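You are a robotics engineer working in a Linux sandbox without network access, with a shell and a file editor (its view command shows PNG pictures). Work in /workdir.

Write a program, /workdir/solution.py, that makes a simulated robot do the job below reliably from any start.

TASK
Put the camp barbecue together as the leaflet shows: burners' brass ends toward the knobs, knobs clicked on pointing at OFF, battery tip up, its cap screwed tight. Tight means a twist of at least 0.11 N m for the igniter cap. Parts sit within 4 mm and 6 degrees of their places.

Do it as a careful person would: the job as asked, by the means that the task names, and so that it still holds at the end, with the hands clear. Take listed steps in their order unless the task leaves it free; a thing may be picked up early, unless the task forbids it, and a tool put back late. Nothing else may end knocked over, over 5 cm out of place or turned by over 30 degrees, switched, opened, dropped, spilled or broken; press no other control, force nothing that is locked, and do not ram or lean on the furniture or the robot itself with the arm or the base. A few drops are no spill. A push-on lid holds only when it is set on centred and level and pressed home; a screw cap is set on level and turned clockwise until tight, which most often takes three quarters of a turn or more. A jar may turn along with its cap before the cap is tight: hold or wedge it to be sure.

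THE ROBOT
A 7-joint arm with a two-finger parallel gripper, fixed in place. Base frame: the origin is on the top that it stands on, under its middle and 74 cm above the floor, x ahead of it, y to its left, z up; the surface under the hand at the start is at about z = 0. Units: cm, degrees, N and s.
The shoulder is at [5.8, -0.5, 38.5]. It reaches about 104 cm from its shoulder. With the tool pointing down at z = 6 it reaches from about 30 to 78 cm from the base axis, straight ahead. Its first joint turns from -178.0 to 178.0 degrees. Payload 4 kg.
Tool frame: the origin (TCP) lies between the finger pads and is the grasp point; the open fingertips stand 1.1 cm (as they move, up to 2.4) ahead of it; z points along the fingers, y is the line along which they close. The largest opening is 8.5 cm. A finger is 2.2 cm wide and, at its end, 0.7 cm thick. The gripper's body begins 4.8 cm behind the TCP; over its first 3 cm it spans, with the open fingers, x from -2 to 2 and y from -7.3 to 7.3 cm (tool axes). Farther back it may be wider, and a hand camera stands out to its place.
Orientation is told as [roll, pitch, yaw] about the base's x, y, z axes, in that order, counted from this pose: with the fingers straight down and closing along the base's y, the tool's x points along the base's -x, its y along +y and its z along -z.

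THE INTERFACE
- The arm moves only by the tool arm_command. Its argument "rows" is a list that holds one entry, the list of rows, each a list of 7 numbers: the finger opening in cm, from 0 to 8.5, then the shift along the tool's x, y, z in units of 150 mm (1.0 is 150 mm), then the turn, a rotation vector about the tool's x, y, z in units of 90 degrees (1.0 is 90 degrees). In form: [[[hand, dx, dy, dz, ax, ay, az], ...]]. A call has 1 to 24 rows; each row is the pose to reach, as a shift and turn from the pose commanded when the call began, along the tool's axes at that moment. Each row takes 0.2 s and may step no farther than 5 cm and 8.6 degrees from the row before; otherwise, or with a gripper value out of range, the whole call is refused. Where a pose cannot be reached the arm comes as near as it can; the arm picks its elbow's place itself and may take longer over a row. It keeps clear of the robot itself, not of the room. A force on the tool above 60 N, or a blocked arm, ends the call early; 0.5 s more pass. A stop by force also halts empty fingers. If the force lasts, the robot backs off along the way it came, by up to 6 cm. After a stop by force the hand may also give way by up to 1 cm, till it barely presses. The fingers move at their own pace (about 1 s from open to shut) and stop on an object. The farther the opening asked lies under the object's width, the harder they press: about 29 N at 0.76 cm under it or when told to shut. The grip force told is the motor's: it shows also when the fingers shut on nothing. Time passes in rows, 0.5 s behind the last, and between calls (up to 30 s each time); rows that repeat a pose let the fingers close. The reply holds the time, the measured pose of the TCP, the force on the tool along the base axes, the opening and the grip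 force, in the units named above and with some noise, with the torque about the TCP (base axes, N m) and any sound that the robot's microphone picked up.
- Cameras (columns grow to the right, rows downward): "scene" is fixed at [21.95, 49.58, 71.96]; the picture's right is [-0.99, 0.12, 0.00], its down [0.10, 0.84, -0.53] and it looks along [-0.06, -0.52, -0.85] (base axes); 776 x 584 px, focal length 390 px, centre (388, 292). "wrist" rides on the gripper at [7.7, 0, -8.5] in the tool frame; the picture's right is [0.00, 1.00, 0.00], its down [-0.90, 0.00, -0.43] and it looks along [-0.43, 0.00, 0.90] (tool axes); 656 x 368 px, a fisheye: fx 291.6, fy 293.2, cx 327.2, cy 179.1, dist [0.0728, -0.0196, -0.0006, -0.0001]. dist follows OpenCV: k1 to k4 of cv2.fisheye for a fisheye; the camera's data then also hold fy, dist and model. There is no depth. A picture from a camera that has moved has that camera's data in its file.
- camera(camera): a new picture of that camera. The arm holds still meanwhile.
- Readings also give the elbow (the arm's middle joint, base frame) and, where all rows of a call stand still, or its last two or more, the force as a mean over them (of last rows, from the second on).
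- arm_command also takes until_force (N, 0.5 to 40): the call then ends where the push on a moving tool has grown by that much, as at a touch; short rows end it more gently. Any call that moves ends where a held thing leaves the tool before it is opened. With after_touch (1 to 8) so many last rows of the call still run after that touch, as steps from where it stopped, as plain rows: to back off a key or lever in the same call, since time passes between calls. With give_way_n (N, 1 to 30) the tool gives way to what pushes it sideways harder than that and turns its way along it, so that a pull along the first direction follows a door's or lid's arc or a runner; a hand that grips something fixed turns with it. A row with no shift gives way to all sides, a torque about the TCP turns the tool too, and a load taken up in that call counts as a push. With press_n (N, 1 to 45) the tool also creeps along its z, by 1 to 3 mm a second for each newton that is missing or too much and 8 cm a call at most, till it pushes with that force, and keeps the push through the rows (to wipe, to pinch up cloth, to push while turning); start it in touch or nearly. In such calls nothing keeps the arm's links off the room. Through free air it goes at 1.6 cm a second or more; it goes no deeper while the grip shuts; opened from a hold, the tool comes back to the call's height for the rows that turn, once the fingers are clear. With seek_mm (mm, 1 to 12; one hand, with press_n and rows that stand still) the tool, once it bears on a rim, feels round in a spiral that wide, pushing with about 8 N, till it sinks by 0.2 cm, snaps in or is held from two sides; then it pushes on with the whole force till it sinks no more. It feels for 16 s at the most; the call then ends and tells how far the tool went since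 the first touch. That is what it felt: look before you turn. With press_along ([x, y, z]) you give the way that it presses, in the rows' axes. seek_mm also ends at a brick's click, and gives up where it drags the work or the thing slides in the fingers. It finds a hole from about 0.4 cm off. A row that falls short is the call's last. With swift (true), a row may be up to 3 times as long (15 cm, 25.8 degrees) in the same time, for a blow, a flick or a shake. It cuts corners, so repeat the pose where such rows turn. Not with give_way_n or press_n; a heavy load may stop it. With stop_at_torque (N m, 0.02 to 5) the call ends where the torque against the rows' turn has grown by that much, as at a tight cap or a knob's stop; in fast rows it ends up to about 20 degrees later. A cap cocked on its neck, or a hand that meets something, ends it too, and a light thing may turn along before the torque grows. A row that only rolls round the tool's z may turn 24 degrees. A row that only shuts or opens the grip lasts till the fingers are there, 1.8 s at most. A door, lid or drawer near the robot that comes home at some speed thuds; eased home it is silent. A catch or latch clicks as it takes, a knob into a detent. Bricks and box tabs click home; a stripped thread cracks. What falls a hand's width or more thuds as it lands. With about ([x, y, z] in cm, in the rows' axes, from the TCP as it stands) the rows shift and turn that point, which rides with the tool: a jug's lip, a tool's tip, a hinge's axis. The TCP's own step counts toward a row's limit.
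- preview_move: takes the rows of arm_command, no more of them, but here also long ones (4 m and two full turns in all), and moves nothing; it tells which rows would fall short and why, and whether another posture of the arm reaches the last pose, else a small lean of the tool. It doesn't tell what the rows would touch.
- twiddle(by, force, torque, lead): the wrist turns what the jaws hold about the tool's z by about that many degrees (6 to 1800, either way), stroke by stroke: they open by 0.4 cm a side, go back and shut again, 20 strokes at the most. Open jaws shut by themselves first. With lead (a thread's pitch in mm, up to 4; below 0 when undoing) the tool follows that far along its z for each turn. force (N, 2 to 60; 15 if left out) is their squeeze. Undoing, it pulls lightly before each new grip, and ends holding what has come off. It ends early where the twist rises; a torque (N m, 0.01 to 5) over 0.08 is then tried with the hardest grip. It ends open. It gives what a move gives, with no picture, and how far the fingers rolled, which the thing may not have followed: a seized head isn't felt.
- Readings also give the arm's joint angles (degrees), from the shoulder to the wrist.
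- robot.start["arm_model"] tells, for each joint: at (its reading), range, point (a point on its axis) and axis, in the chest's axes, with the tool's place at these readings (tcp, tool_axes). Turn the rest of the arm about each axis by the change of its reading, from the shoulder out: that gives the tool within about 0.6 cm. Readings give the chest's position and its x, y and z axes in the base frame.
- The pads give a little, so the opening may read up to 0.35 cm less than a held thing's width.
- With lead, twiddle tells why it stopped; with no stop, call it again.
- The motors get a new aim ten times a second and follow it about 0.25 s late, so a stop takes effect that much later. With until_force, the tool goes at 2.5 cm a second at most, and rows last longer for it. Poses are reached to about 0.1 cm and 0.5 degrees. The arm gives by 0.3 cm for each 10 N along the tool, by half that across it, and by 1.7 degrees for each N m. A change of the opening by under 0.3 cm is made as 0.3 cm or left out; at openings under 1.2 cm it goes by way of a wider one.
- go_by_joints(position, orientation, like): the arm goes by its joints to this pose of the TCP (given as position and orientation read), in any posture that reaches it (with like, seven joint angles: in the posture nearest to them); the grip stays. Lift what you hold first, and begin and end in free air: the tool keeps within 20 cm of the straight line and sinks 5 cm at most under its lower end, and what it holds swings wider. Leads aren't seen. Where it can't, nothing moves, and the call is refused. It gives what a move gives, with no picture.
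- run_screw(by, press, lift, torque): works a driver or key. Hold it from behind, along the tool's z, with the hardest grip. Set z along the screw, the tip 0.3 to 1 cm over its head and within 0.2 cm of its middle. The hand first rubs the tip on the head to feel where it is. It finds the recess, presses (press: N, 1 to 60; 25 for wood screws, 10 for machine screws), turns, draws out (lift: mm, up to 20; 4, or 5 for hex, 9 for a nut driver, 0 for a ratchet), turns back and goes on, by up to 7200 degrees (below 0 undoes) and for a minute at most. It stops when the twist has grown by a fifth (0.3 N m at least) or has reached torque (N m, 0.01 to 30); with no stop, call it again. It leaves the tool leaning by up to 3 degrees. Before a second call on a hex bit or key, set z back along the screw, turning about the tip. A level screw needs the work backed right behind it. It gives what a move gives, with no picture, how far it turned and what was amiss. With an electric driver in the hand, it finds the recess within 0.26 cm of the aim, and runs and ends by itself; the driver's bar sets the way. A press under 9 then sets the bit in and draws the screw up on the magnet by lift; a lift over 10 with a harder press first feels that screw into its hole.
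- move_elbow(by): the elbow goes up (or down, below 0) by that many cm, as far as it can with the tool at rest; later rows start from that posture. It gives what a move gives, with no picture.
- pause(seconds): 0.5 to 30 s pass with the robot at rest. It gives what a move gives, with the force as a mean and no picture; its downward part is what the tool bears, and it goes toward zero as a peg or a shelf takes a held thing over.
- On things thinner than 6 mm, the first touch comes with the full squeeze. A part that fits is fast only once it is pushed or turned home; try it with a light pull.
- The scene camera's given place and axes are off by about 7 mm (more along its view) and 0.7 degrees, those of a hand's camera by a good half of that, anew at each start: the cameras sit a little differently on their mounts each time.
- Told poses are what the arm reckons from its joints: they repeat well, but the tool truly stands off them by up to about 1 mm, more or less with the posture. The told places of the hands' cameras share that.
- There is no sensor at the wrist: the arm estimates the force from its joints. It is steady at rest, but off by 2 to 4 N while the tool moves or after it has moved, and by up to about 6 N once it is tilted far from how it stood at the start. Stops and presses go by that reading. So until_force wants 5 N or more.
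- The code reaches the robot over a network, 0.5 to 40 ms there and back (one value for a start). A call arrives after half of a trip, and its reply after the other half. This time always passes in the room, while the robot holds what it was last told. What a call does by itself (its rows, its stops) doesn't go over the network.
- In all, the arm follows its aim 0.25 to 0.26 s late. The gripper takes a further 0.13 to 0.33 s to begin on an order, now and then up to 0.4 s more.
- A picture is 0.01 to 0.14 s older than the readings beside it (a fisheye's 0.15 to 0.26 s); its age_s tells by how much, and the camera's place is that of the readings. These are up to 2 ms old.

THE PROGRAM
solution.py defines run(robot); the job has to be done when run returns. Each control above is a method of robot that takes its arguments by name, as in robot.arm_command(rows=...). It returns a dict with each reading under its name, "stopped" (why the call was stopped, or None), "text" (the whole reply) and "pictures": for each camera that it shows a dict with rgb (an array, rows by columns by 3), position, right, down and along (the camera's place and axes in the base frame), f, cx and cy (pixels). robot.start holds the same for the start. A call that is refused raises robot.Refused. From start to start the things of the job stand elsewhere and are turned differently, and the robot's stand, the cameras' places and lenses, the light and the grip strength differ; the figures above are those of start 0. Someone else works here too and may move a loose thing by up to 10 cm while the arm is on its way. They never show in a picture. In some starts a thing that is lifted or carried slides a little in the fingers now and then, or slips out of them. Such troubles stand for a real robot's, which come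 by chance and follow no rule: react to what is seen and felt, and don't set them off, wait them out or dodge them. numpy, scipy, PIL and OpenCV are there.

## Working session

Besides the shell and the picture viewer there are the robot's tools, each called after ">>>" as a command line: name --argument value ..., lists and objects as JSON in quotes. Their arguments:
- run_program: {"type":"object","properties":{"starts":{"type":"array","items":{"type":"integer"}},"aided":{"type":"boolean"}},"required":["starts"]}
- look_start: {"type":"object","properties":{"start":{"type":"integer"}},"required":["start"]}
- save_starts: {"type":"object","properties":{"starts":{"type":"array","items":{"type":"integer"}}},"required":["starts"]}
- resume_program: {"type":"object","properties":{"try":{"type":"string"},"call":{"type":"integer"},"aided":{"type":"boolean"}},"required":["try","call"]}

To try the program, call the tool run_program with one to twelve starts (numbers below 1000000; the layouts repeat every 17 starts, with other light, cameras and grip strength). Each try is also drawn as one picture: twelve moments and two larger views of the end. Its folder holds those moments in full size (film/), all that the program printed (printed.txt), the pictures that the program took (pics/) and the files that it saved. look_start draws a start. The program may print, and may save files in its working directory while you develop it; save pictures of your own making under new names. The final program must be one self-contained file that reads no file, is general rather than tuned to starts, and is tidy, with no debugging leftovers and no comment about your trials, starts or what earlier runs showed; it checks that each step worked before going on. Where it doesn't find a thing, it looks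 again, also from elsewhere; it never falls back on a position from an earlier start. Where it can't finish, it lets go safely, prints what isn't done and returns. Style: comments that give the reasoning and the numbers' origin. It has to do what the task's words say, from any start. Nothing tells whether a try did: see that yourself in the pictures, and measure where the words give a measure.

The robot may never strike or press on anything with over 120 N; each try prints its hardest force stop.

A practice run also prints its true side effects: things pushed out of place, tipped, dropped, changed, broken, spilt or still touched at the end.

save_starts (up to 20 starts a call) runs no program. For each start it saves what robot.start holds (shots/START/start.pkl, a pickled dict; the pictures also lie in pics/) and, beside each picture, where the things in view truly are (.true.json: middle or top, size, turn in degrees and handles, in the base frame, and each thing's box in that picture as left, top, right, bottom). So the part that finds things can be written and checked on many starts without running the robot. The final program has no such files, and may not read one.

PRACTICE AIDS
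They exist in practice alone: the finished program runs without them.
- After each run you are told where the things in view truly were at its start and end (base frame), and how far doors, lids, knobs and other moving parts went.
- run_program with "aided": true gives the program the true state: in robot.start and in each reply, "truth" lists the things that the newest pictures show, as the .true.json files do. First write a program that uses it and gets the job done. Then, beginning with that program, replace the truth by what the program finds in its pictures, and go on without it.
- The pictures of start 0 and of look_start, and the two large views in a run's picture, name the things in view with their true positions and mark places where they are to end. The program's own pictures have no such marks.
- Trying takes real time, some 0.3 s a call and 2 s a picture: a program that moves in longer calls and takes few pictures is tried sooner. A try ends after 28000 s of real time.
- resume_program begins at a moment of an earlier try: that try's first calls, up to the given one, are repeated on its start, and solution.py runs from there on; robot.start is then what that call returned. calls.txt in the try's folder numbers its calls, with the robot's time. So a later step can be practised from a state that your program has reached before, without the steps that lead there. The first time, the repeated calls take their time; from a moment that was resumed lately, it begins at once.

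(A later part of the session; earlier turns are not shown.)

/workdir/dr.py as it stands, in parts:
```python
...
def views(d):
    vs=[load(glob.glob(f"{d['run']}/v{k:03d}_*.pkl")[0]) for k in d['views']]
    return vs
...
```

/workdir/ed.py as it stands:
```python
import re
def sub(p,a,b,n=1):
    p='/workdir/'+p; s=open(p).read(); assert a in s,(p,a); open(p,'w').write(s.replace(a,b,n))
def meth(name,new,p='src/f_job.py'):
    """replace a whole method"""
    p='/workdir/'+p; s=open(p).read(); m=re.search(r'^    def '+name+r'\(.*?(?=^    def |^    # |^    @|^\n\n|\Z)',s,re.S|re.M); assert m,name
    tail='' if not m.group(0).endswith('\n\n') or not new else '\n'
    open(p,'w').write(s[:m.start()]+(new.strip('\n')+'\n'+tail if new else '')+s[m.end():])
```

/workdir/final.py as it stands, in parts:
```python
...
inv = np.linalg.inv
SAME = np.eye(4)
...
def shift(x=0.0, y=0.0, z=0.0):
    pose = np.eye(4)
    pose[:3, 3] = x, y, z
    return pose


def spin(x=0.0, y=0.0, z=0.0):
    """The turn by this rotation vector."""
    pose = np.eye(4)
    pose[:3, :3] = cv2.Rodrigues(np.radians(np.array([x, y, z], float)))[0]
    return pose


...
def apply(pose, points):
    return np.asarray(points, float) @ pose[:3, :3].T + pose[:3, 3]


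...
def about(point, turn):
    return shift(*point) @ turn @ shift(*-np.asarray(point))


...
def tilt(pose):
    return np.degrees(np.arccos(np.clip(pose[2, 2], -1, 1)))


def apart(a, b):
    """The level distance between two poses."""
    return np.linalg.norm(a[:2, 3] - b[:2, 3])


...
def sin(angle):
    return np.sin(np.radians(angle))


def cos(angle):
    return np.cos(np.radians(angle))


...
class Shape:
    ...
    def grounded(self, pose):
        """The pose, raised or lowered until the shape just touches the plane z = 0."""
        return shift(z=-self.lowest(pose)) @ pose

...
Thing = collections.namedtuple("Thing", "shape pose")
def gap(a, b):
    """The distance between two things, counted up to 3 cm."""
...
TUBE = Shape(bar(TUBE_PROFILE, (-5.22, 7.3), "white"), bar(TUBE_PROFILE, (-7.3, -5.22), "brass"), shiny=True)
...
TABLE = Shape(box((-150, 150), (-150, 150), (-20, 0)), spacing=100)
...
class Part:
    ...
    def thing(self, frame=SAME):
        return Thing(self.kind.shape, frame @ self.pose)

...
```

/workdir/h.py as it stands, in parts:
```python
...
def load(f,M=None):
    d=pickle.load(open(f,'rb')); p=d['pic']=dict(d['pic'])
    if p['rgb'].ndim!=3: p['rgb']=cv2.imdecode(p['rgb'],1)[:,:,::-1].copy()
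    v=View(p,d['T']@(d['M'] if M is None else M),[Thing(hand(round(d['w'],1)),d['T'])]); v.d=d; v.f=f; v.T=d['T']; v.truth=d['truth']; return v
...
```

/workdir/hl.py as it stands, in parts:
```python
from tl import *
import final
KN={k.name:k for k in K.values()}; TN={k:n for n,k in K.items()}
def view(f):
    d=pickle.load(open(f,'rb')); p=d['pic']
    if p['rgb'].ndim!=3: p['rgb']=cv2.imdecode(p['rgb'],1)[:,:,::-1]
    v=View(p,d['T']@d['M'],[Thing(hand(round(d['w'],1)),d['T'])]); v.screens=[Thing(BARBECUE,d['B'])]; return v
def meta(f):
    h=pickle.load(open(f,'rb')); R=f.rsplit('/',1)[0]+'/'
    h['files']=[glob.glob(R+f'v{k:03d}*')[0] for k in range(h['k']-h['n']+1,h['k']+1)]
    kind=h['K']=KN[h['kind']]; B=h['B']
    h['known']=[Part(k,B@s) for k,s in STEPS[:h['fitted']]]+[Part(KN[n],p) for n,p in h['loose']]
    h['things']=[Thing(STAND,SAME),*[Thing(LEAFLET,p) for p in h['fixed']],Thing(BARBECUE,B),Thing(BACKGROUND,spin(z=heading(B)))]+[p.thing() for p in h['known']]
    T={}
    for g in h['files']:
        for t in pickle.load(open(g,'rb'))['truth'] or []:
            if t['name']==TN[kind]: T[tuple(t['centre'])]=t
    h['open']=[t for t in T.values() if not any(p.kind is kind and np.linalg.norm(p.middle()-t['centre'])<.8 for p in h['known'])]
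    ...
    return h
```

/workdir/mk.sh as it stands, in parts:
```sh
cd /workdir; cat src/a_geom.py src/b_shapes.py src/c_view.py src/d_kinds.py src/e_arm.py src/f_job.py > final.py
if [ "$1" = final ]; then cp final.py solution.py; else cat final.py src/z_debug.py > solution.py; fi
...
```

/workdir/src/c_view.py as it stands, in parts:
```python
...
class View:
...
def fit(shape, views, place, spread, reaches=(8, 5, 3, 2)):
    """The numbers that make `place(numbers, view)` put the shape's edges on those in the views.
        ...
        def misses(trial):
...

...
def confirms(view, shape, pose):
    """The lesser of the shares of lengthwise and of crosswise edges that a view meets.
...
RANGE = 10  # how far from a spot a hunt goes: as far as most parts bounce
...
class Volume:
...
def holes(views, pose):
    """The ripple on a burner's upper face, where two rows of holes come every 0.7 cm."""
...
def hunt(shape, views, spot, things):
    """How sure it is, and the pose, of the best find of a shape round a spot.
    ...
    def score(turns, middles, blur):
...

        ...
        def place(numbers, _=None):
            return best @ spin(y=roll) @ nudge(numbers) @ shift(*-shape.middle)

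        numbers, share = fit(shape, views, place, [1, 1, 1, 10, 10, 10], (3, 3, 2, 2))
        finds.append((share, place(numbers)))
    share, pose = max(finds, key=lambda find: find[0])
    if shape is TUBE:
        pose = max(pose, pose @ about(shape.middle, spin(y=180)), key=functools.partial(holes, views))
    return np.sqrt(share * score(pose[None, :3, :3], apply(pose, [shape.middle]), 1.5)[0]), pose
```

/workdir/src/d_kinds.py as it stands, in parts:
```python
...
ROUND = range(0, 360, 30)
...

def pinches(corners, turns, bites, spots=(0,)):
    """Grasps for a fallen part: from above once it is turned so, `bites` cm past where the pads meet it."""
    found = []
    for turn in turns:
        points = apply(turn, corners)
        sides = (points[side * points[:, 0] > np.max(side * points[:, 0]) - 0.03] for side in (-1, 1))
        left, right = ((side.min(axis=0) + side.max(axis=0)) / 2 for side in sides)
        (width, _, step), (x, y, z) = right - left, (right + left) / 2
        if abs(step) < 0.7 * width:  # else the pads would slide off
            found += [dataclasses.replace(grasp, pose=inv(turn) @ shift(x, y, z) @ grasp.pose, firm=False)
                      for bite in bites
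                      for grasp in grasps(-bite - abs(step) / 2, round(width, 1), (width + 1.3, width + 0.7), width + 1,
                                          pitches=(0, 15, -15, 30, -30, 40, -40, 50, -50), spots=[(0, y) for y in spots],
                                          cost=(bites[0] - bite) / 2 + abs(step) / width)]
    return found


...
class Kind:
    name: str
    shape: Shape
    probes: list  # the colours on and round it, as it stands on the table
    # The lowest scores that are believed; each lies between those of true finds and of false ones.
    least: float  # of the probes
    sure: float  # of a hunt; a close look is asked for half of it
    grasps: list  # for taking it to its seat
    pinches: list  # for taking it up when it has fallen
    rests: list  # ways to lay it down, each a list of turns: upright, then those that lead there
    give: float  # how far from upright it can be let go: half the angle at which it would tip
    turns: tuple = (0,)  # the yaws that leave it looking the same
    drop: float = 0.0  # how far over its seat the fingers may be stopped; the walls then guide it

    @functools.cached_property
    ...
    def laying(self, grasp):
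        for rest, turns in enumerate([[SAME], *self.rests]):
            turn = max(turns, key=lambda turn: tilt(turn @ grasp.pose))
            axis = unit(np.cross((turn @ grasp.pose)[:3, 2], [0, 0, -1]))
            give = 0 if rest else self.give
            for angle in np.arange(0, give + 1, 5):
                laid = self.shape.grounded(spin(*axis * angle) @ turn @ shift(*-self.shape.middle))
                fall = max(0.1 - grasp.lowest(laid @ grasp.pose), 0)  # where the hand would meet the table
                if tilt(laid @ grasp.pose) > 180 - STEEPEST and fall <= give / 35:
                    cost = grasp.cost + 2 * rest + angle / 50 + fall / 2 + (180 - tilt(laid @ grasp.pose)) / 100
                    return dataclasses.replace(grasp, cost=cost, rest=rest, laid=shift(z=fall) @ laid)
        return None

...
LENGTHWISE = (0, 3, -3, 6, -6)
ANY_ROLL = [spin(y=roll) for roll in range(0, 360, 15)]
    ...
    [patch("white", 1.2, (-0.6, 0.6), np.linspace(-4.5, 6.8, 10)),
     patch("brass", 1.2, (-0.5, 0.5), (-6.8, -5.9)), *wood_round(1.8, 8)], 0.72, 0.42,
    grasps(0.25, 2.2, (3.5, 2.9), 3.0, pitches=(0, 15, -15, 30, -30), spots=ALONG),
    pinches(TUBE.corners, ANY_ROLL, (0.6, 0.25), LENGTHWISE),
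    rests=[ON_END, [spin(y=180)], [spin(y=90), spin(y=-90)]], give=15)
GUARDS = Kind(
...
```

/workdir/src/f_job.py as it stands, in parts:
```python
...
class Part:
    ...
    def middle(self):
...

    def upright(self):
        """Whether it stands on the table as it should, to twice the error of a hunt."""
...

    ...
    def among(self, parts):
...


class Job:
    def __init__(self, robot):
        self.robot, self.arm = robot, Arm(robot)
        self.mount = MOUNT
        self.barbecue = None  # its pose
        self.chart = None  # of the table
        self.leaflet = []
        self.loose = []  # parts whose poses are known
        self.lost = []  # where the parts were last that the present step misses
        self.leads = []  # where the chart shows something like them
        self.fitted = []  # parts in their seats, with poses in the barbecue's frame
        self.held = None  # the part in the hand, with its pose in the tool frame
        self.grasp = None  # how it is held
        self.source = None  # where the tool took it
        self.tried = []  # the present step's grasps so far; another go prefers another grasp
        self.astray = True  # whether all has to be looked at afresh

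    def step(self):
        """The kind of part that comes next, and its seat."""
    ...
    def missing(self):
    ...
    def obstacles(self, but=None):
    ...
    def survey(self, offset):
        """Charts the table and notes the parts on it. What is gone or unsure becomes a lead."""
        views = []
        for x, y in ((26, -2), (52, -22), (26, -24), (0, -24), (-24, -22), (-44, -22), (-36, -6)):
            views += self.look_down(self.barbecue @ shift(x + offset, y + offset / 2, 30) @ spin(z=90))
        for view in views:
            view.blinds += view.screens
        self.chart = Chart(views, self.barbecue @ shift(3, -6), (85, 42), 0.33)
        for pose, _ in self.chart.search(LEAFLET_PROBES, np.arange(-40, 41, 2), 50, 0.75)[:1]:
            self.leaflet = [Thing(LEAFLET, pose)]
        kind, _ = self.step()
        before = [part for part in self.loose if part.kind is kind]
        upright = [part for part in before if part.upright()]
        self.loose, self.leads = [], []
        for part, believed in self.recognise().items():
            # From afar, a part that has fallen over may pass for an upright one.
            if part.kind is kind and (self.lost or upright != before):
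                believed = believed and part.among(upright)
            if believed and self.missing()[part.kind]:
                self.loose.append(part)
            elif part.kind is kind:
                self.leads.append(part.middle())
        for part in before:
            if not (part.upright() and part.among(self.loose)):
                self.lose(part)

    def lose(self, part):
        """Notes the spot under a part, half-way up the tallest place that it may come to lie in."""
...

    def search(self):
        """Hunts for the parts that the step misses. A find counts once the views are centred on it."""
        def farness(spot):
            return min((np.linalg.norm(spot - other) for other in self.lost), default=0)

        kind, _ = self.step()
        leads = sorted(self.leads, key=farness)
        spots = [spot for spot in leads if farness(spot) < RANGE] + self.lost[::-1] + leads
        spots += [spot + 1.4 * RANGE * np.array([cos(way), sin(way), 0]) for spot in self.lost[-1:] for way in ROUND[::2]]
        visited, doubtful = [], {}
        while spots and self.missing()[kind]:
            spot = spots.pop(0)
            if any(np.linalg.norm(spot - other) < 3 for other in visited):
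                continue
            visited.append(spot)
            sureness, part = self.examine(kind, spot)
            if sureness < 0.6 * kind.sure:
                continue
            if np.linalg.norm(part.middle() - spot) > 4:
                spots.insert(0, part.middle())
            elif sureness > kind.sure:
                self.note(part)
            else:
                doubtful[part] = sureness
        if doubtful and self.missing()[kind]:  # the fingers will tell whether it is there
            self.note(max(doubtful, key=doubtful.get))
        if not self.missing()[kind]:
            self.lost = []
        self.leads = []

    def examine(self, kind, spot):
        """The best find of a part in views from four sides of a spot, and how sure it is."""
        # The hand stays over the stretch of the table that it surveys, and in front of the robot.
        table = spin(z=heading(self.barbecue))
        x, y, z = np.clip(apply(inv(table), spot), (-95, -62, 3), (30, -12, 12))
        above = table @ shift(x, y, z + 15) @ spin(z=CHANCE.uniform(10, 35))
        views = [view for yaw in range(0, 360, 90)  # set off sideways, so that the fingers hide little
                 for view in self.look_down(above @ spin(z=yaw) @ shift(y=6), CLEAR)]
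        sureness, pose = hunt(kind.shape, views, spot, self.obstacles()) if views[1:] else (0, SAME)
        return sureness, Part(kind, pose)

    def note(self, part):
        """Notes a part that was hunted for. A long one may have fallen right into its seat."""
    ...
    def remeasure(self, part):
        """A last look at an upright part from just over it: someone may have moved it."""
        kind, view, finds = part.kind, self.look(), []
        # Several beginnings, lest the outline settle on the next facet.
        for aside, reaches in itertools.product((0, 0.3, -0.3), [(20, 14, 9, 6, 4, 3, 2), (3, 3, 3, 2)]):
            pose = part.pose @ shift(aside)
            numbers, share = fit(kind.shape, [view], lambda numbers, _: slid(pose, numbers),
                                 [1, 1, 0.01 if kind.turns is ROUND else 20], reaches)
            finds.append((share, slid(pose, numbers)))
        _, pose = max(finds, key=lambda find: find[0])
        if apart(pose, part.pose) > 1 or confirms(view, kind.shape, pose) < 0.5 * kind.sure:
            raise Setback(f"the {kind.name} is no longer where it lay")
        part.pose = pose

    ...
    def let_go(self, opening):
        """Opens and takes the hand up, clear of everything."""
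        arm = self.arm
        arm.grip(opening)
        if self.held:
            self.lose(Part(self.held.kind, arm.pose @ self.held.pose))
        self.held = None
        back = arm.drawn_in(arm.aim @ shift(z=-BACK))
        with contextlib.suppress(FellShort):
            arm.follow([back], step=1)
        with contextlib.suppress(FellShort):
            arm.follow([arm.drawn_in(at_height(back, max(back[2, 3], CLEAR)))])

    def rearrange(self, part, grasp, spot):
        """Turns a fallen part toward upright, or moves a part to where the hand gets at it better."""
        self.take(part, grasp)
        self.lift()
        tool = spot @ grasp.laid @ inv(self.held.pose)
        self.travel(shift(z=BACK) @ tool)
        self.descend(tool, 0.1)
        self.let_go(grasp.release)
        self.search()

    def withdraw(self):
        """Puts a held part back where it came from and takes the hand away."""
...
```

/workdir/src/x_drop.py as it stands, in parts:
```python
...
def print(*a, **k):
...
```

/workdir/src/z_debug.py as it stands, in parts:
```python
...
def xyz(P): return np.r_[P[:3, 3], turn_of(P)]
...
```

```bash
cd /workdir; export OMP_NUM_THREADS=1 OPENBLAS_NUM_THREADS=1; cat > he.py <<'E'
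from hl import *
import multiprocessing as mp
L=pickle.load(open('tmp/hunts.pkl','rb'))
def one(l):
    h=meta(l[0]); vs=[view(f) for f in h['files']]; kind=h['K']
    for v in vs: v.blinds+=[p.thing() for p in h['known'] if p.kind is kind]
    q,P=hunt(kind.shape,vs,h['spot'],h['things'])
    return l,q,P
if __name__=='__main__':
    sel=[l for i,l in enumerate(L) if eval(sys.argv[1])]
    with mp.Pool(2) as p: out=p.map(one,sel,1)
    pickle.dump(out,open(sys.argv[2],'wb'))
E
cat > hr.py <<'E'
from hl import *
out=pickle.load(open(sys.argv[1],'rb'))
def judge(h,P):
    c=apply(P,h['K'].shape.middle); t=min(h['open'],key=lambda t:np.linalg.norm(c-t['centre']),default=None)
    return (np.linalg.norm(c-t['centre']),t['tilt']) if t else (99,0)
for l,q,P in sorted(out,key=lambda o:(o[0][1],-o[1])):
    h=meta(l[0]); d,tt=judge(h,P); d0,_=judge(h,h['P'])
    sup=min(gap(Thing(h['K'].shape,P),o) for o in h['things']+[Thing(TABLE,SAME)])
    print(l[0][5:-4].replace('start','').replace('hunt',''),l[1][:3],'R' if l[2] else '-','E' if l[3] else '-',f'{q:.2f}','TRUE' if d<.6 else 'near' if d<2 else 'false',f'{tilt(P):.0f}/{tt} sup{sup:.1f} | was {h["q"]:.2f}','T' if d0<.6 else 'f', apply(inv(h['B']),apply(P,h['K'].shape.middle)).round() if d>.6 else '')
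E
time timeout 570 python he.py "l[1]=='burner' and not l[3] and (i%2==0 if l[2] else i%4==0)" tmp/h1.pkl; python hr.py tmp/h1.pkl
```

```text
034_133/030 bur R - 0.62 TRUE 1/0 sup-0.3 | was 0.62 T 
034_132/224 bur R - 0.60 TRUE 14/14 sup-0.7 | was 0.59 T 
034_131/058 bur R - 0.56 TRUE 180/180 sup-0.1 | was 0.57 T 
034_131/027 bur R - 0.56 TRUE 4/0 sup-0.0 | was 0.58 T 
034_131/121 bur - - 0.56 false 177/0 sup-0.2 | was 0.56 f [-28.   8.   1.]
034_132/283 bur R - 0.55 TRUE 14/14 sup-0.8 | was 0.54 T 
034_131/039 bur R - 0.54 TRUE 6/0 sup-0.1 | was 0.54 T 
034_131/091 bur R - 0.53 TRUE 176/180 sup0.0 | was 0.54 T 
034_132/166 bur R - 0.51 TRUE 3/0 sup-0.4 | was 0.50 T 
036_148/127 bur R - 0.51 TRUE 1/0 sup-0.1 | was 0.51 T 
036_146/054 bur R - 0.51 TRUE 179/180 sup-0.0 | was 0.51 T 
036_147/027 bur R - 0.50 TRUE 6/6 sup-0.2 | was 0.51 T 
034_134/052 bur R - 0.47 TRUE 0/0 sup-0.1 | was 0.47 T 
034_134/030 bur R - 0.47 TRUE 6/6 sup-0.1 | was 0.48 T 
036_146/031 bur R - 0.47 TRUE 89/90 sup0.0 | was 0.47 T 
036_143/030 bur R - 0.47 TRUE 1/0 sup-0.1 | was 0.47 T 
036_148/108 bur R - 0.47 TRUE 4/0 sup-0.0 | was 0.47 T 
036_145/027 bur R - 0.46 TRUE 1/0 sup0.0 | was 0.47 T 
036_147/100 bur - - 0.45 TRUE 88/90 sup-0.2 | was 0.45 T 
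036_145/135 bur - - 0.43 TRUE 29/29 sup-0.1 | was 0.32 f 
036_145/250 bur - - 0.42 TRUE 30/29 sup-0.1 | was 0.29 f 
034_132/099 bur R - 0.42 TRUE 3/0 sup-0.5 | was 0.42 T 
034_132/091 bur R - 0.41 TRUE 1/0 sup-0.5 | was 0.41 T 
034_132/115 bur R - 0.41 TRUE 2/0 sup-0.4 | was 0.41 T 
034_132/107 bur R - 0.41 TRUE 2/0 sup-0.4 | was 0.41 T 
034_132/323 bur R - 0.39 TRUE 152/152 sup-0.2 | was 0.39 T 
034_132/055 bur R - 0.39 TRUE 148/149 sup-0.3 | was 0.39 T 
036_147/116 bur R - 0.39 TRUE 90/90 sup-0.1 | was 0.39 T 
034_132/331 bur R - 0.37 TRUE 152/152 sup-0.2 | was 0.32 T 
036_147/065 bur R - 0.37 TRUE 86/90 sup-0.1 | was 0.38 T 
034_132/063 bur R - 0.37 TRUE 150/149 sup-0.2 | was 0.35 T 
034_132/390 bur R - 0.37 TRUE 152/152 sup-0.2 | was 0.36 T 
034_132/315 bur R - 0.37 TRUE 152/152 sup-0.2 | was 0.30 T 
034_132/264 bur R - 0.36 TRUE 151/152 sup-0.3 | was 0.36 T 
034_132/047 bur R - 0.35 TRUE 155/149 sup-0.2 | was 0.35 T 
036_146/126 bur R - 0.35 TRUE 140/141 sup-0.8 | was 0.35 T 
036_147/049 bur R - 0.35 TRUE 91/90 sup-0.3 | was 0.37 T 
036_145/161 bur R - 0.33 TRUE 29/29 sup-0.1 | was 0.33 T 
036_145/092 bur R - 0.33 TRUE 29/29 sup-0.1 | was 0.32 f 
034_132/240 bur R - 0.33 TRUE 152/152 sup-0.3 | was 0.24 T 
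034_132/382 bur - - 0.33 TRUE 153/152 sup-0.4 | was 0.38 T 
036_145/183 bur R - 0.32 TRUE 30/29 sup-0.1 | was 0.28 f 
036_145/084 bur R - 0.32 TRUE 29/29 sup-0.1 | was 0.30 f 
034_132/248 bur - - 0.32 near 162/152 sup-0.7 | was 0.26 f [-10.  -2.   8.]
036_145/242 bur R - 0.31 TRUE 29/29 sup-0.1 | was 0.30 T 
036_148/027 bur R - 0.31 TRUE 60/60 sup-0.1 | was 0.26 f 
036_147/132 bur - - 0.30 near 164/90 sup0.2 | was 0.20 f [ 28. -18.   2.]
034_132/071 bur R - 0.30 TRUE 153/149 sup-0.1 | was 0.30 T 
034_132/182 bur - - 0.28 false 135/152 sup3.0 | was 0.22 f [ 32. -51.  21.]
036_148/035 bur R - 0.27 TRUE 60/60 sup-0.1 | was 0.25 f 
036_148/051 bur - - 0.27 false 175/60 sup-0.1 | was 0.26 f [ 38. -17.   2.]
036_145/191 bur R - 0.26 TRUE 29/29 sup-0.2 | was 0.28 T 
034_132/366 bur - - 0.25 false 147/152 sup-0.3 | was 0.24 f [-9. -2. 11.]
036_145/119 bur - - 0.24 false 135/29 sup-2.9 | was 0.24 f [-28.   5.  10.]
036_145/127 bur R - 0.24 near 109/29 sup-0.4 | was 0.27 f [10. -2.  8.]
034_132/358 bur R - 0.22 false 135/152 sup-1.1 | was 0.22 f [-10.  -4.   6.]
036_147/191 bur - - 0.22 false 86/90 sup3.0 | was 0.21 f [ 50. -31.  12.]
036_147/234 bur - - 0.22 false 133/90 sup-0.1 | was 0.24 f [ 57. -25.   5.]
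036_146/150 bur - - 0.21 false 135/141 sup-0.6 | was 0.28 f [  8. -21.   5.]
036_145/175 bur - - 0.21 false 82/29 sup-0.8 | was 0.33 f [-22.   2.   6.]
036_147/277 bur - - 0.20 false 89/90 sup3.0 | was 0.23 f [ 51. -30.  11.]
036_145/076 bur - - 0.20 false 172/29 sup-0.1 | was 0.19 f [ 36. -16.   2.]
036_145/266 bur - - 0.19 false 101/29 sup-0.2 | was 0.35 f [-20.   6.  12.]
036_145/060 bur - - 0.19 false 83/29 sup-0.2 | was 0.28 f [-20.   7.  10.]
036_145/052 bur R - 0.18 false 106/29 sup-1.1 | was 0.26 f [10. -5.  7.]
036_146/182 bur - - 0.18 false 90/90 sup3.0 | was 0.24 f [  2. -23.  12.]
034_132/307 bur - - 0.17 false 139/152 sup-1.3 | was 0.26 f [18. 11. 15.]
036_147/164 bur - - 0.17 false 153/90 sup-0.1 | was 0.07 f [ 37. -14.   2.]
036_145/207 bur - - 0.16 false 76/29 sup-0.4 | was 0.33 f [-18.   7.  13.]
036_147/319 bur - - 0.15 false 54/90 sup3.0 | was 0.11 f [ 18. -61.  28.]
036_146/070 bur - - 0.15 false 127/90 sup3.0 | was 0.27 f [ 27. -46.   5.]
036_147/293 bur - - 0.15 false 69/90 sup0.9 | was 0.14 f [ 36. -12.   7.]
036_146/102 bur - - 0.15 false 127/90 sup-0.9 | was 0.28 f [ -4. -39.   5.]
036_147/335 bur - - 0.14 false 141/90 sup-0.3 | was 0.18 f [ 36. -13.   3.]
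036_145/234 bur - - 0.13 false 119/29 sup3.0 | was 0.25 f [ -5. -29.  16.]
036_146/286 bur - - 0.13 false 93/90 sup3.0 | was 0.24 f [  1. -22.  13.]
036_147/207 bur - - 0.13 false 140/90 sup3.0 | was 0.08 f [ 28. -14.  15.]
036_146/226 bur - - 0.13 false 80/90 sup-0.6 | was 0.13 f [ -2. -40.   7.]
034_132/039 bur - - 0.12 false 91/149 sup-1.0 | was 0.17 f [  2. -16.  16.]
034_132/131 bur - - 0.12 false 148/149 sup-0.3 | was 0.23 f [ 38. -10.   2.]
036_146/209 bur - - 0.12 false 122/90 sup-1.7 | was 0.12 f [-30. -36.   4.]
034_132/198 bur - - 0.12 false 84/152 sup3.0 | was 0.22 f [ 12. -36.  24.]
036_147/148 bur - - 0.11 false 72/90 sup3.0 | was 0.10 f [ 26. -26.  16.]
036_146/134 bur - - 0.11 false 115/90 sup0.6 | was 0.11 f [-13. -38.   7.]
036_146/270 bur - - 0.10 false 161/90 sup-0.6 | was 0.08 f [-13. -35.   1.]
036_146/086 bur - - 0.10 false 94/90 sup-0.7 | was 0.10 f [-15. -34.   0.]
036_146/166 bur - - 0.10 false 109/90 sup-0.5 | was 0.08 f [-10. -34.   1.]
036_147/081 bur - - 0.09 false 126/90 sup-0.9 | was 0.17 f [  3. -18.  15.]
036_146/242 bur - - 0.08 false 121/90 sup-0.3 | was 0.11 f [-13. -32.   6.]
real	5m30.350s
user	9m25.754s
sys	0m4.979s
```

```bash
cd /workdir; export OMP_NUM_THREADS=1 OPENBLAS_NUM_THREADS=1; cat > tmp/oe.py <<'E'
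import sys; sys.path.insert(0,'/workdir')
from hl import *
L=pickle.load(open('tmp/hunts.pkl','rb')); rng=np.random.default_rng(0)
for l in L:
    if not(l[1]=='burner' and l[3]): continue
    h=meta(l[0]); t=h['inrange'][0]
    if np.linalg.norm(np.subtract(t['centre'],h['spot'])[:2])>3: continue
    vs=[view(f) for f in h['files']]
    for name,off in (('true',.5),('true',.8),('away',6)):
        a=rng.uniform(0,360); res=[]; t0=time.time()
        for up in (90,-90):
          for roll in range(0,180,30):
            P=shift(*np.add(t['centre'],[off*cos(a),off*sin(a),0]))@spin(z=roll)@spin(x=up)@shift(*-TUBE.middle)
            c=apply(P,TUBE.middle)
            place=lambda n,_=None: shift(n[0],n[1])@about(c,spin(z=n[2]))@P
            n,q=fit(TUBE,vs,place,[1,1,20],(20,12,8,5,3,2))
            res.append((q,up,place(n)))
        q,up,P=max(res,key=lambda r:r[0])
        F=P@about(TUBE.middle,spin(y=180))
        print(l[0][5:],name,f'{q:.2f}',up,(apply(P,TUBE.middle)-t['centre']).round(2),f'yaw {np.degrees(np.arctan2(P[1,0],P[0,0]))%180:.0f}',t['yaw'],np.round([r[0] for r in res],2),f'holes {holes(vs,P):.3f} {holes(vs,F):.3f}',f'{time.time()-t0:.1f}s')
E
python tmp/oe.py
```

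```text
036_start146/hunt058.pkl true 0.22 -90 [-0.03  0.08  0.  ] yaw 2 1.0 [0.09 0.08 0.07 0.06 0.07 0.08 0.22 0.22 0.14 0.12 0.22 0.22] holes 0.003 -0.012 1.4s
036_start146/hunt058.pkl true 0.22 -90 [-0.03  0.08  0.  ] yaw 2 1.0 [0.09 0.08 0.07 0.06 0.08 0.08 0.22 0.22 0.14 0.11 0.22 0.22] holes 0.003 -0.012 1.4s
036_start146/hunt058.pkl away 0.08 90 [5.69 2.31 0.  ] yaw 100 1.0 [0.07 0.07 0.07 0.08 0.08 0.07 0.07 0.07 0.06 0.07 0.06 0.06] holes 0.000 -0.017 1.4s
036_start146/hunt090.pkl true 0.26 90 [0.02 0.05 0.  ] yaw 61 -119.0 [0.14 0.25 0.26 0.26 0.11 0.12 0.06 0.06 0.09 0.1  0.05 0.06] holes -0.023 -0.007 1.4s
036_start146/hunt090.pkl true 0.26 90 [0.02 0.05 0.  ] yaw 62 -119.0 [0.15 0.25 0.25 0.26 0.11 0.12 0.06 0.07 0.1  0.1  0.06 0.06] holes -0.023 -0.007 1.3s
036_start146/hunt090.pkl away 0.13 -90 [ 6.56 -3.26  0.  ] yaw 172 -119.0 [0.1  0.1  0.13 0.11 0.09 0.11 0.13 0.11 0.13 0.13 0.13 0.11] holes -0.019 -0.012 1.4s
036_start146/hunt158.pkl true 0.24 -90 [-0.02  0.08  0.  ] yaw 178 -2.0 [0.09 0.09 0.06 0.06 0.05 0.09 0.24 0.24 0.12 0.12 0.1  0.24] holes -0.023 -0.010 1.4s
036_start146/hunt158.pkl true 0.24 -90 [-0.02  0.08  0.  ] yaw 178 -2.0 [0.09 0.09 0.06 0.06 0.05 0.09 0.24 0.24 0.1  0.12 0.12 0.24] holes -0.010 -0.023 1.4s
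036_start146/hunt158.pkl away 0.08 90 [-5.85 -2.95  0.  ] yaw 96 -2.0 [0.04 0.05 0.06 0.08 0.06 0.05 0.03 0.03 0.03 0.03 0.04 0.04] holes -0.019 0.000 1.1s
036_start146/hunt201.pkl true 0.23 -90 [-0.01  0.09  0.  ] yaw 178 -2.0 [0.08 0.07 0.06 0.05 0.05 0.08 0.23 0.23 0.13 0.1  0.23 0.23] holes -0.012 0.001 1.3s
036_start146/hunt201.pkl true 0.24 -90 [-0.01  0.09  0.  ] yaw 179 -2.0 [0.08 0.07 0.06 0.05 0.04 0.08 0.23 0.24 0.13 0.1  0.23 0.24] holes 0.001 -0.012 1.4s
036_start146/hunt201.pkl away 0.04 -90 [ 6.58 -1.11  0.  ] yaw 128 -2.0 [0.02 0.02 0.02 0.03 0.03 0.02 0.01 0.02 0.01 0.03 0.04 0.02] holes -0.023 -0.011 1.4s
036_start146/hunt257.pkl true 0.24 -90 [-0.02  0.07  0.  ] yaw 178 -2.0 [0.08 0.07 0.05 0.04 0.04 0.08 0.23 0.24 0.15 0.1  0.23 0.23] holes 0.001 -0.012 1.5s
036_start146/hunt257.pkl true 0.23 -90 [-0.02  0.07  0.  ] yaw 178 -2.0 [0.08 0.07 0.05 0.04 0.05 0.08 0.23 0.23 0.14 0.1  0.23 0.23] holes -0.012 0.001 1.4s
036_start146/hunt257.pkl away 0.06 90 [-1.48 -6.96  0.  ] yaw 180 -2.0 [0.06 0.04 0.05 0.05 0.04 0.02 0.04 0.04 0.05 0.05 0.04 0.04] holes 0.000 -0.016 1.3s
036_start147/hunt144.pkl true 0.23 -90 [0.02 0.02 0.  ] yaw 179 180.0 [0.08 0.07 0.07 0.06 0.07 0.09 0.22 0.22 0.13 0.12 0.23 0.22] holes 0.004 -0.012 1.3s
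036_start147/hunt144.pkl true 0.23 -90 [0.02 0.02 0.  ] yaw 179 180.0 [0.08 0.07 0.07 0.06 0.06 0.09 0.22 0.22 0.13 0.12 0.23 0.22] holes 0.004 -0.012 1.3s
036_start147/hunt144.pkl away 0.03 90 [-5.35 -2.54  0.  ] yaw 67 180.0 [0.03 0.01 0.03 0.02 0.03 0.03 0.02 0.02 0.01 0.02 0.01 0.01] holes -0.016 0.000 1.4s
036_start147/hunt183.pkl true 0.23 -90 [0.02 0.03 0.  ] yaw 178 180.0 [0.09 0.05 0.07 0.05 0.05 0.09 0.23 0.22 0.11 0.11 0.23 0.23] holes -0.004 -0.023 1.5s
036_start147/hunt183.pkl true 0.23 -90 [0.01 0.03 0.  ] yaw 179 180.0 [0.09 0.06 0.07 0.05 0.07 0.09 0.23 0.23 0.11 0.11 0.23 0.23] holes -0.023 -0.004 1.8s
036_start147/hunt183.pkl away 0.05 90 [5.24 3.05 0.  ] yaw 122 180.0 [0.03 0.03 0.04 0.04 0.05 0.04 0.02 0.02 0.02 0.01 0.01 0.01] holes -0.012 -0.032 1.5s
036_start147/hunt222.pkl true 0.22 -90 [0.01 0.02 0.  ] yaw 179 180.0 [0.08 0.07 0.07 0.06 0.07 0.09 0.22 0.22 0.13 0.13 0.22 0.22] holes -0.012 0.004 1.6s
036_start147/hunt222.pkl true 0.22 -90 [0.02 0.02 0.  ] yaw 179 180.0 [0.08 0.07 0.07 0.06 0.05 0.09 0.22 0.22 0.14 0.12 0.22 0.22] holes -0.012 0.004 1.4s
036_start147/hunt222.pkl away 0.02 90 [-4.41 -4.35  0.  ] yaw 64 180.0 [0.01 0.01 0.02 0.01 0.01 0.01 0.01 0.01 0.01 0.01 0.01 0.01] holes -0.021 -0.023 1.2s
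036_start147/hunt265.pkl true 0.22 -90 [0.01 0.03 0.  ] yaw 178 180.0 [0.09 0.07 0.07 0.07 0.04 0.08 0.21 0.22 0.13 0.13 0.22 0.22] holes -0.024 0.003 1.3s
036_start147/hunt265.pkl true 0.22 -90 [0.01 0.03 0.  ] yaw 178 180.0 [0.09 0.06 0.07 0.07 0.08 0.08 0.22 0.22 0.13 0.12 0.22 0.21] holes -0.024 0.003 1.3s
036_start147/hunt265.pkl away 0.02 90 [5.92 0.1  0.  ] yaw 21 180.0 [0.01 0.02 0.02 0.01 0.01 0.01 0.01 0.01 0.01 0.01 0.01 0.01] holes -0.012 -0.011 1.3s
036_start147/hunt307.pkl true 0.24 -90 [0.   0.01 0.  ] yaw 179 180.0 [0.09 0.07 0.07 0.06 0.08 0.09 0.23 0.24 0.12 0.12 0.23 0.23] holes -0.023 -0.006 1.4s
036_start147/hunt307.pkl true 0.24 -90 [0.   0.01 0.  ] yaw 179 180.0 [0.09 0.07 0.07 0.06 0.05 0.09 0.23 0.24 0.12 0.12 0.23 0.23] holes -0.023 -0.006 1.3s
036_start147/hunt307.pkl away 0.02 90 [-5.05 -3.25  0.  ] yaw 61 180.0 [0.01 0.02 0.02 0.01 0.02 0.01 0.01 0.01 0.01 0.01 0.01 0.01] holes -0.021 -0.012 1.6s
```

```bash
cd /workdir; export OMP_NUM_THREADS=1 OPENBLAS_NUM_THREADS=1; time timeout 570 python he.py "l[1]!='burner' and (l[1]!='knob' or i%2)" tmp/h2.pkl; python hr.py tmp/h2.pkl; grep -h "confirms remeasure" -A1 runs/03[2-6]*/log.txt | grep -o "confirms remeasure [0-9.]*" | awk '{print int($3*20)/20}' | sort | uniq -c
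```

```text
034_132/287 bat R - 0.51 TRUE 0/0 sup-0.4 | was 0.52 T 
034_132/232 bat R - 0.50 TRUE 0/0 sup-0.5 | was 0.50 T 
034_132/350 bat R - 0.49 TRUE 0/0 sup-0.3 | was 0.50 T 
034_131/263 bat - - 0.35 false 91/0 sup0.0 | was 0.29 f [ 8. -2. 11.]
034_133/124 bat R - 0.31 false 144/90 sup0.2 | was 0.33 f [11. 11.  3.]
034_133/127 bat R - 0.28 near 54/90 sup-0.1 | was 0.27 f [11. 11.  2.]
034_131/265 bat - - 0.20 false 91/0 sup-0.3 | was 0.19 f [74. 26.  0.]
034_131/303 bat - - 0.20 false 132/0 sup-2.5 | was 0.20 f [52. 15. 11.]
034_131/178 fla - - 0.47 false 1/0 sup-0.2 | was 0.49 f [ 17. -21.   1.]
034_133/068 fla R - 0.47 TRUE 0/0 sup-0.3 | was 0.47 T 
036_145/319 fla R - 0.45 TRUE 0/0 sup0.0 | was 0.45 T 
036_145/303 fla R - 0.45 TRUE 0/0 sup-0.0 | was 0.45 T 
034_133/072 fla R - 0.45 TRUE 0/0 sup-0.2 | was 0.45 T 
036_148/146 fla R - 0.44 TRUE 0/0 sup-0.0 | was 0.45 T 
034_131/182 fla - - 0.41 false 0/0 sup-0.2 | was 0.42 f [ 17. -21.   1.]
036_145/284 fla R - 0.41 TRUE 0/0 sup0.0 | was 0.41 T 
036_148/165 fla R - 0.41 TRUE 0/0 sup-0.1 | was 0.41 T 
036_145/382 fla R - 0.38 TRUE 0/0 sup-0.0 | was 0.38 T 
035_139/043 fla R - 0.38 TRUE 30/31 sup0.0 | was 0.39 T 
035_139/039 fla R - 0.38 TRUE 31/31 sup0.0 | was 0.38 T 
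034_134/137 fla R - 0.37 TRUE 47/47 sup-0.1 | was 0.35 T 
034_134/182 fla R - 0.36 TRUE 47/47 sup-0.1 | was 0.34 T 
034_134/108 fla R - 0.36 TRUE 47/47 sup-0.1 | was 0.34 T 
034_134/152 fla R - 0.36 TRUE 47/47 sup-0.1 | was 0.34 T 
034_134/123 fla R - 0.36 TRUE 47/47 sup-0.1 | was 0.34 T 
034_134/167 fla R - 0.36 TRUE 47/47 sup-0.1 | was 0.34 T 
034_134/104 fla R - 0.35 TRUE 46/47 sup-0.1 | was 0.33 T 
036_145/342 fla R - 0.33 TRUE 160/160 sup-0.0 | was 0.31 T 
034_134/083 fla R - 0.31 TRUE 25/25 sup-0.0 | was 0.31 T 
036_145/338 fla R - 0.31 TRUE 160/160 sup-0.0 | was 0.30 T 
036_145/374 fla - - 0.20 false 54/90 sup-0.2 | was 0.00 f [ 8. -0. 10.]
036_145/346 fla R E 0.16 TRUE 90/90 sup0.0 | was 0.17 T 
036_145/358 fla - - 0.15 TRUE 90/90 sup0.1 | was 0.10 f 
036_145/366 fla - - 0.13 false 110/90 sup0.2 | was 0.14 f [38.  3. 16.]
036_145/378 fla - - 0.13 false 178/90 sup-0.1 | was 0.07 f [10. -1. 11.]
036_145/370 fla - - 0.12 false 118/90 sup-0.6 | was 0.18 f [ 9. -1.  7.]
036_145/354 fla - - 0.10 false 82/90 sup-0.2 | was 0.00 f [ 2. -8. 10.]
036_145/350 fla - - 0.09 false 127/90 sup-0.4 | was 0.16 f [ 14. -17.  16.]
036_145/362 fla - - 0.07 false 125/90 sup2.6 | was 0.12 f [ 21. -24.  17.]
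034_131/244 gra - - 0.74 false 0/0 sup0.0 | was 0.75 f [-35.  -5.   1.]
036_145/401 gri R - 0.72 TRUE 0/0 sup0.0 | was 0.72 T 
034_131/211 gri - - 0.65 false 0/0 sup-0.1 | was 0.64 f [-23.  -9.   1.]
034_131/207 gri - - 0.59 false 1/0 sup-0.1 | was 0.58 f [-23.  -9.   1.]
034_133/201 ign R - 0.76 TRUE 1/0 sup-0.4 | was 0.78 T 
034_131/372 ign - - 0.74 false 1/0 sup-0.9 | was 0.75 f [ 10. -13.  11.]
034_131/421 ign - - 0.73 false 1/0 sup-0.8 | was 0.72 f [ 10. -13.  12.]
034_131/402 ign - - 0.73 false 1/0 sup-0.9 | was 0.72 f [ 10. -13.  11.]
034_131/349 ign - - 0.73 false 1/0 sup-0.9 | was 0.71 f [ 10. -13.  12.]
034_131/387 ign - - 0.72 false 1/0 sup-1.0 | was 0.73 f [ 10. -13.  11.]
034_131/353 ign - - 0.71 false 1/0 sup-0.9 | was 0.71 f [ 10. -13.  12.]
034_131/334 ign - - 0.71 false 1/0 sup-0.9 | was 0.71 f [ 10. -13.  12.]
034_131/330 ign - - 0.71 false 1/0 sup-0.9 | was 0.71 f [ 10. -13.  12.]
034_131/368 ign - - 0.70 false 1/0 sup-0.9 | was 0.72 f [ 10. -13.  12.]
034_131/417 ign - - 0.70 false 1/0 sup-0.8 | was 0.69 f [ 10. -13.  12.]
034_133/213 kno R - 0.69 TRUE 1/0 sup-0.3 | was 0.68 T 
034_133/205 kno R - 0.68 TRUE 0/0 sup-0.3 | was 0.69 T 
034_133/106 kno R - 0.68 TRUE 0/0 sup-0.3 | was 0.68 T 
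034_133/034 kno R - 0.68 TRUE 0/0 sup-0.3 | was 0.68 T 
034_133/221 kno R - 0.67 TRUE 0/0 sup-0.3 | was 0.67 T 
034_132/236 kno R - 0.66 TRUE 1/0 sup-0.3 | was 0.66 T 
034_132/170 kno R - 0.66 TRUE 0/0 sup-0.3 | was 0.66 T 
035_142/097 kno R - 0.65 TRUE 0/0 sup-0.1 | was 0.66 T 
034_133/284 kno R - 0.64 TRUE 0/0 sup-0.5 | was 0.64 T 
034_133/169 kno R - 0.64 TRUE 1/0 sup-0.5 | was 0.64 T 
034_133/314 kno R - 0.63 TRUE 0/0 sup-0.5 | was 0.63 T 
034_133/246 kno R - 0.63 TRUE 0/0 sup-0.4 | was 0.63 T 
034_133/185 kno R - 0.62 TRUE 1/0 sup-0.5 | was 0.62 T 
034_131/448 kno - - 0.58 false 1/0 sup0.1 | was 0.47 f [ -8. -21.   1.]
034_131/471 kno - - 0.58 false 0/0 sup-0.0 | was 0.58 f [ -7. -21.   1.]
034_133/177 kno R - 0.57 TRUE 1/0 sup-0.5 | was 0.62 T 
034_133/254 kno - - 0.13 false 80/126 sup-0.3 | was 0.19 f [-2. -8. 12.]
      6 0
      1 0.25
      1 0.3
     11 0.35
     16 0.4
     18 0.45
     51 0.5
     50 0.55
     29 0.6
     32 0.65
     32 0.7
      7 0.75
      1 0.8
      1 0.85
real	3m15.496s
user	6m4.951s
sys	0m3.048s
```

```bash
cd /workdir; export OMP_NUM_THREADS=1 OPENBLAS_NUM_THREADS=1; cp -r src old/src_1300; python - <<'E'
from ed import *
# hunt: floating finds count less
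sub('src/c_view.py','''    return np.sqrt(share * score(pose[None, :3, :3], apply(pose, [shape.middle]), 1.5)[0]), pose
''','''    sureness = np.sqrt(share * score(pose[None, :3, :3], apply(pose, [shape.middle]), 1.5)[0])
    # Nothing floats: a find that is clear of everything counts half.
    return sureness * (1 - min(gap(Thing(shape, pose), other) for other in things).clip(0) / 6), pose


def fit_on_end(shape, views, pose):
    """The share of edges met, and the pose, of a long part that was stood on end about there.

    No hunt finds it so: it shows little of itself, and a burner mirrors the table all over."""
    finds = []
    for roll in (0, 30, -30, 60, -60):
        def place(numbers, _=None):
            return shift(*numbers[:2]) @ pose @ about(shape.middle, spin(y=roll + numbers[2]))

        numbers, share = fit(shape, views, place, [1, 1, 20], (20, 12, 8, 5, 3, 2))
        finds.append((share, place(numbers)))
    return max(finds, key=lambda find: find[0])
''')
sub('src/c_view.py',"min(gap(Thing(shape, pose), other) for other in things).clip(0) / 6","max(clear, 0) / 6")
sub('src/c_view.py',"    return sureness * (1 -","    clear = min(gap(Thing(shape, pose), other) for other in [Thing(TABLE, SAME), *things])\n    return sureness * (1 -")
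sub('src/f_job.py','self.lost = []  # where the parts were last that the present step misses','self.lost = []  # the parts that the present step misses, as they were last')
meth('lose','')
sub('src/f_job.py','''        for part in before:
            if not (part.upright() and part.among(self.loose)):
                self.lose(part)
''','''        self.lost += [part for part in before if not (part.upright() and part.among(self.loose))]
''')
sub('src/f_job.py','self.lose(Part(self.held.kind, arm.pose @ self.held.pose))','self.lost.append(Part(self.held.kind, arm.pose @ self.held.pose))')
meth('search','''
    def search(self):
        """Hunts for the parts that the step misses. A find counts once the views are centred on it."""
        def farness(spot, others):
            return min((np.linalg.norm(spot - other) for other in others), default=99)

        kind, _ = self.step()
        # A lost part is under where it was, half-way up the tallest place that it may lie in.
        lost = [np.minimum(part.middle(), [np.inf, np.inf, 7.5]) for part in reversed(self.lost)]
        leads = sorted(self.leads, key=lambda spot: farness(spot, lost))
        around = [spot + 1.4 * RANGE * np.array([cos(way), sin(way), 0])
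                  for spot in lost[:1] for way in ROUND[::2]]
        spots = [spot for spot in leads if farness(spot, lost) < RANGE] + lost + leads + around
        visited, doubtful = [], {}
        while spots and self.missing()[kind]:
            spot = spots.pop(0)
            if farness(spot, visited) < 3:
                continue
            visited.append(spot)
            sureness, part = self.examine(kind, spot)
            if sureness < 0.7 * kind.sure:
                continue
            if farness(part.middle(), visited) > 4:
                spots.insert(0, part.middle())
            elif sureness > kind.sure:
                self.note(part)
            else:
                doubtful[part] = sureness
        if doubtful and self.missing()[kind]:  # the fingers will tell whether it is there
            self.note(max(doubtful, key=doubtful.get))
        if not self.missing()[kind]:
            self.lost = []
        self.leads = []
''')
sub('src/f_job.py','''        sureness, pose = hunt(kind.shape, views, spot, self.obstacles()) if views[1:] else (0, SAME)
''','''        for view in views:  # else the hunt would find the known ones again, a little nearer to the camera
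            view.blinds += [thing for thing in self.obstacles() if thing.shape is kind.shape]
        for part in self.lost:
            if views and kind.shape.long and abs(part.pose[2, 1]) > 0.999 and apart(part.pose, shift(*spot)) < 4:
                share, pose = fit_on_end(kind.shape, views, part.pose)
                if share > 0.17:  # true fits meet 0.22 or more, false ones 0.13 at most
                    return 1, Part(kind, pose)
        sureness, pose = hunt(kind.shape, views, spot, self.obstacles()) if views[1:] else (0, SAME)
''')
sub('src/f_job.py','''        self.let_go(grasp.release)
        self.search()
''','''        self.let_go(grasp.release)
        self.lost[-1].pose = spot @ grasp.laid  # it settles squarely on the table
        self.search()
''')
sub('src/f_job.py','confirms(view, kind.shape, pose) < 0.5 * kind.sure:','confirms(view, kind.shape, pose) < 0.17:  # a third of usual')
sub('src/d_kinds.py','  # of a hunt; a close look is asked for half of it','  # of a hunt')
sub('src/d_kinds.py','0.72, 0.42,','0.72, 0.3,')
sub('src/d_kinds.py','def pinches(corners, turns, bites, spots=(0,)):','def pinches(corners, turns, bites, spots=(0,), rest=0):')
sub('src/d_kinds.py','@ grasp.pose, firm=False)','@ grasp.pose, firm=False, rest=rest)')
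sub('src/d_kinds.py','for rest, turns in enumerate([[SAME], *self.rests]):','for rest, turns in list(enumerate([[SAME], *self.rests]))[grasp.rest:]:')
sub('src/d_kinds.py','''    pinches(TUBE.corners, ANY_ROLL, (0.6, 0.25), LENGTHWISE),
''','''    # Taken other than by its sides, a burner may roll in the fingers; on end that does no harm.
    pinches(TUBE.corners, ANY_ROLL[-2:] + ANY_ROLL[:3], (0.6, 0.25), LENGTHWISE)
    + pinches(TUBE.corners, ANY_ROLL[3:-2], (0.6, 0.25), LENGTHWISE, rest=1),
''')
E
sh mk.sh; cat > tmp/oe2.py <<'E'
import sys; sys.path.insert(0,'/workdir')
from hl import *
rng=np.random.default_rng(0)
for f in ('runs/036_start145/hunt346.pkl',):
    h=meta(f); vs=[view(f) for f in h['files']]; P=h['P']; print(h['inrange'],P)
    sh=h['K'].shape; c=apply(P,sh.middle)
    P=sh.grounded(about(c,spin(*np.degrees(np.cross(P[:3,1],[0,0,np.sign(P[2,1])]))))@P)
    for off in (0,.5,.5,.8,.8,1.2,6,6,6):
        a=rng.uniform(0,360); Q=shift(off*cos(a),off*sin(a))@P@about(sh.middle,spin(y=rng.uniform(-30,30)))
        q,R=fit_on_end(sh,vs,Q); print(off,round(q,2),xyz(inv(P)@R))
E
python tmp/oe2.py; python vp.py 1 2 1 runs/036_start145/v34[3-6]*
```

```text
[{'name': 'flame guard', 'centre': [40.6, 28.5, 8.1], 'size': [4.4, 16.2, 2.1], 'yaw': -150.0, 'tilt': 90, 'foot_top_z': [0.0, 16.2]}] [[-0.86 -0.   -0.5  41.16]
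 [-0.5  -0.    0.86 27.56]
 [-0.    1.    0.    8.13]
 [ 0.    0.    0.    1.  ]]
0 0.16 [ 0.    0.   -0.   -0.    0.13  0.  ]
0.5 0.16 [-0.    0.   -0.   -0.    0.16 -0.  ]
0.5 0.16 [ 0.    0.   -0.   -0.    0.05  0.  ]
0.8 0.16 [ 0.    0.   -0.    0.    0.01 -0.  ]
0.8 0.16 [ 0.    0.   -0.   -0.    0.03  0.  ]
1.2 0.16 [ 0.    0.   -0.   -0.    0.08 -0.  ]
6 0.07 [  0.61   0.    -7.21  -0.   -35.65   0.  ]
6 0.02 [  4.33   0.    -4.65  -0.   -58.37   0.  ]
6 0.06 [  0.47   0.    -6.8   -0.   -47.14  -0.  ]
```

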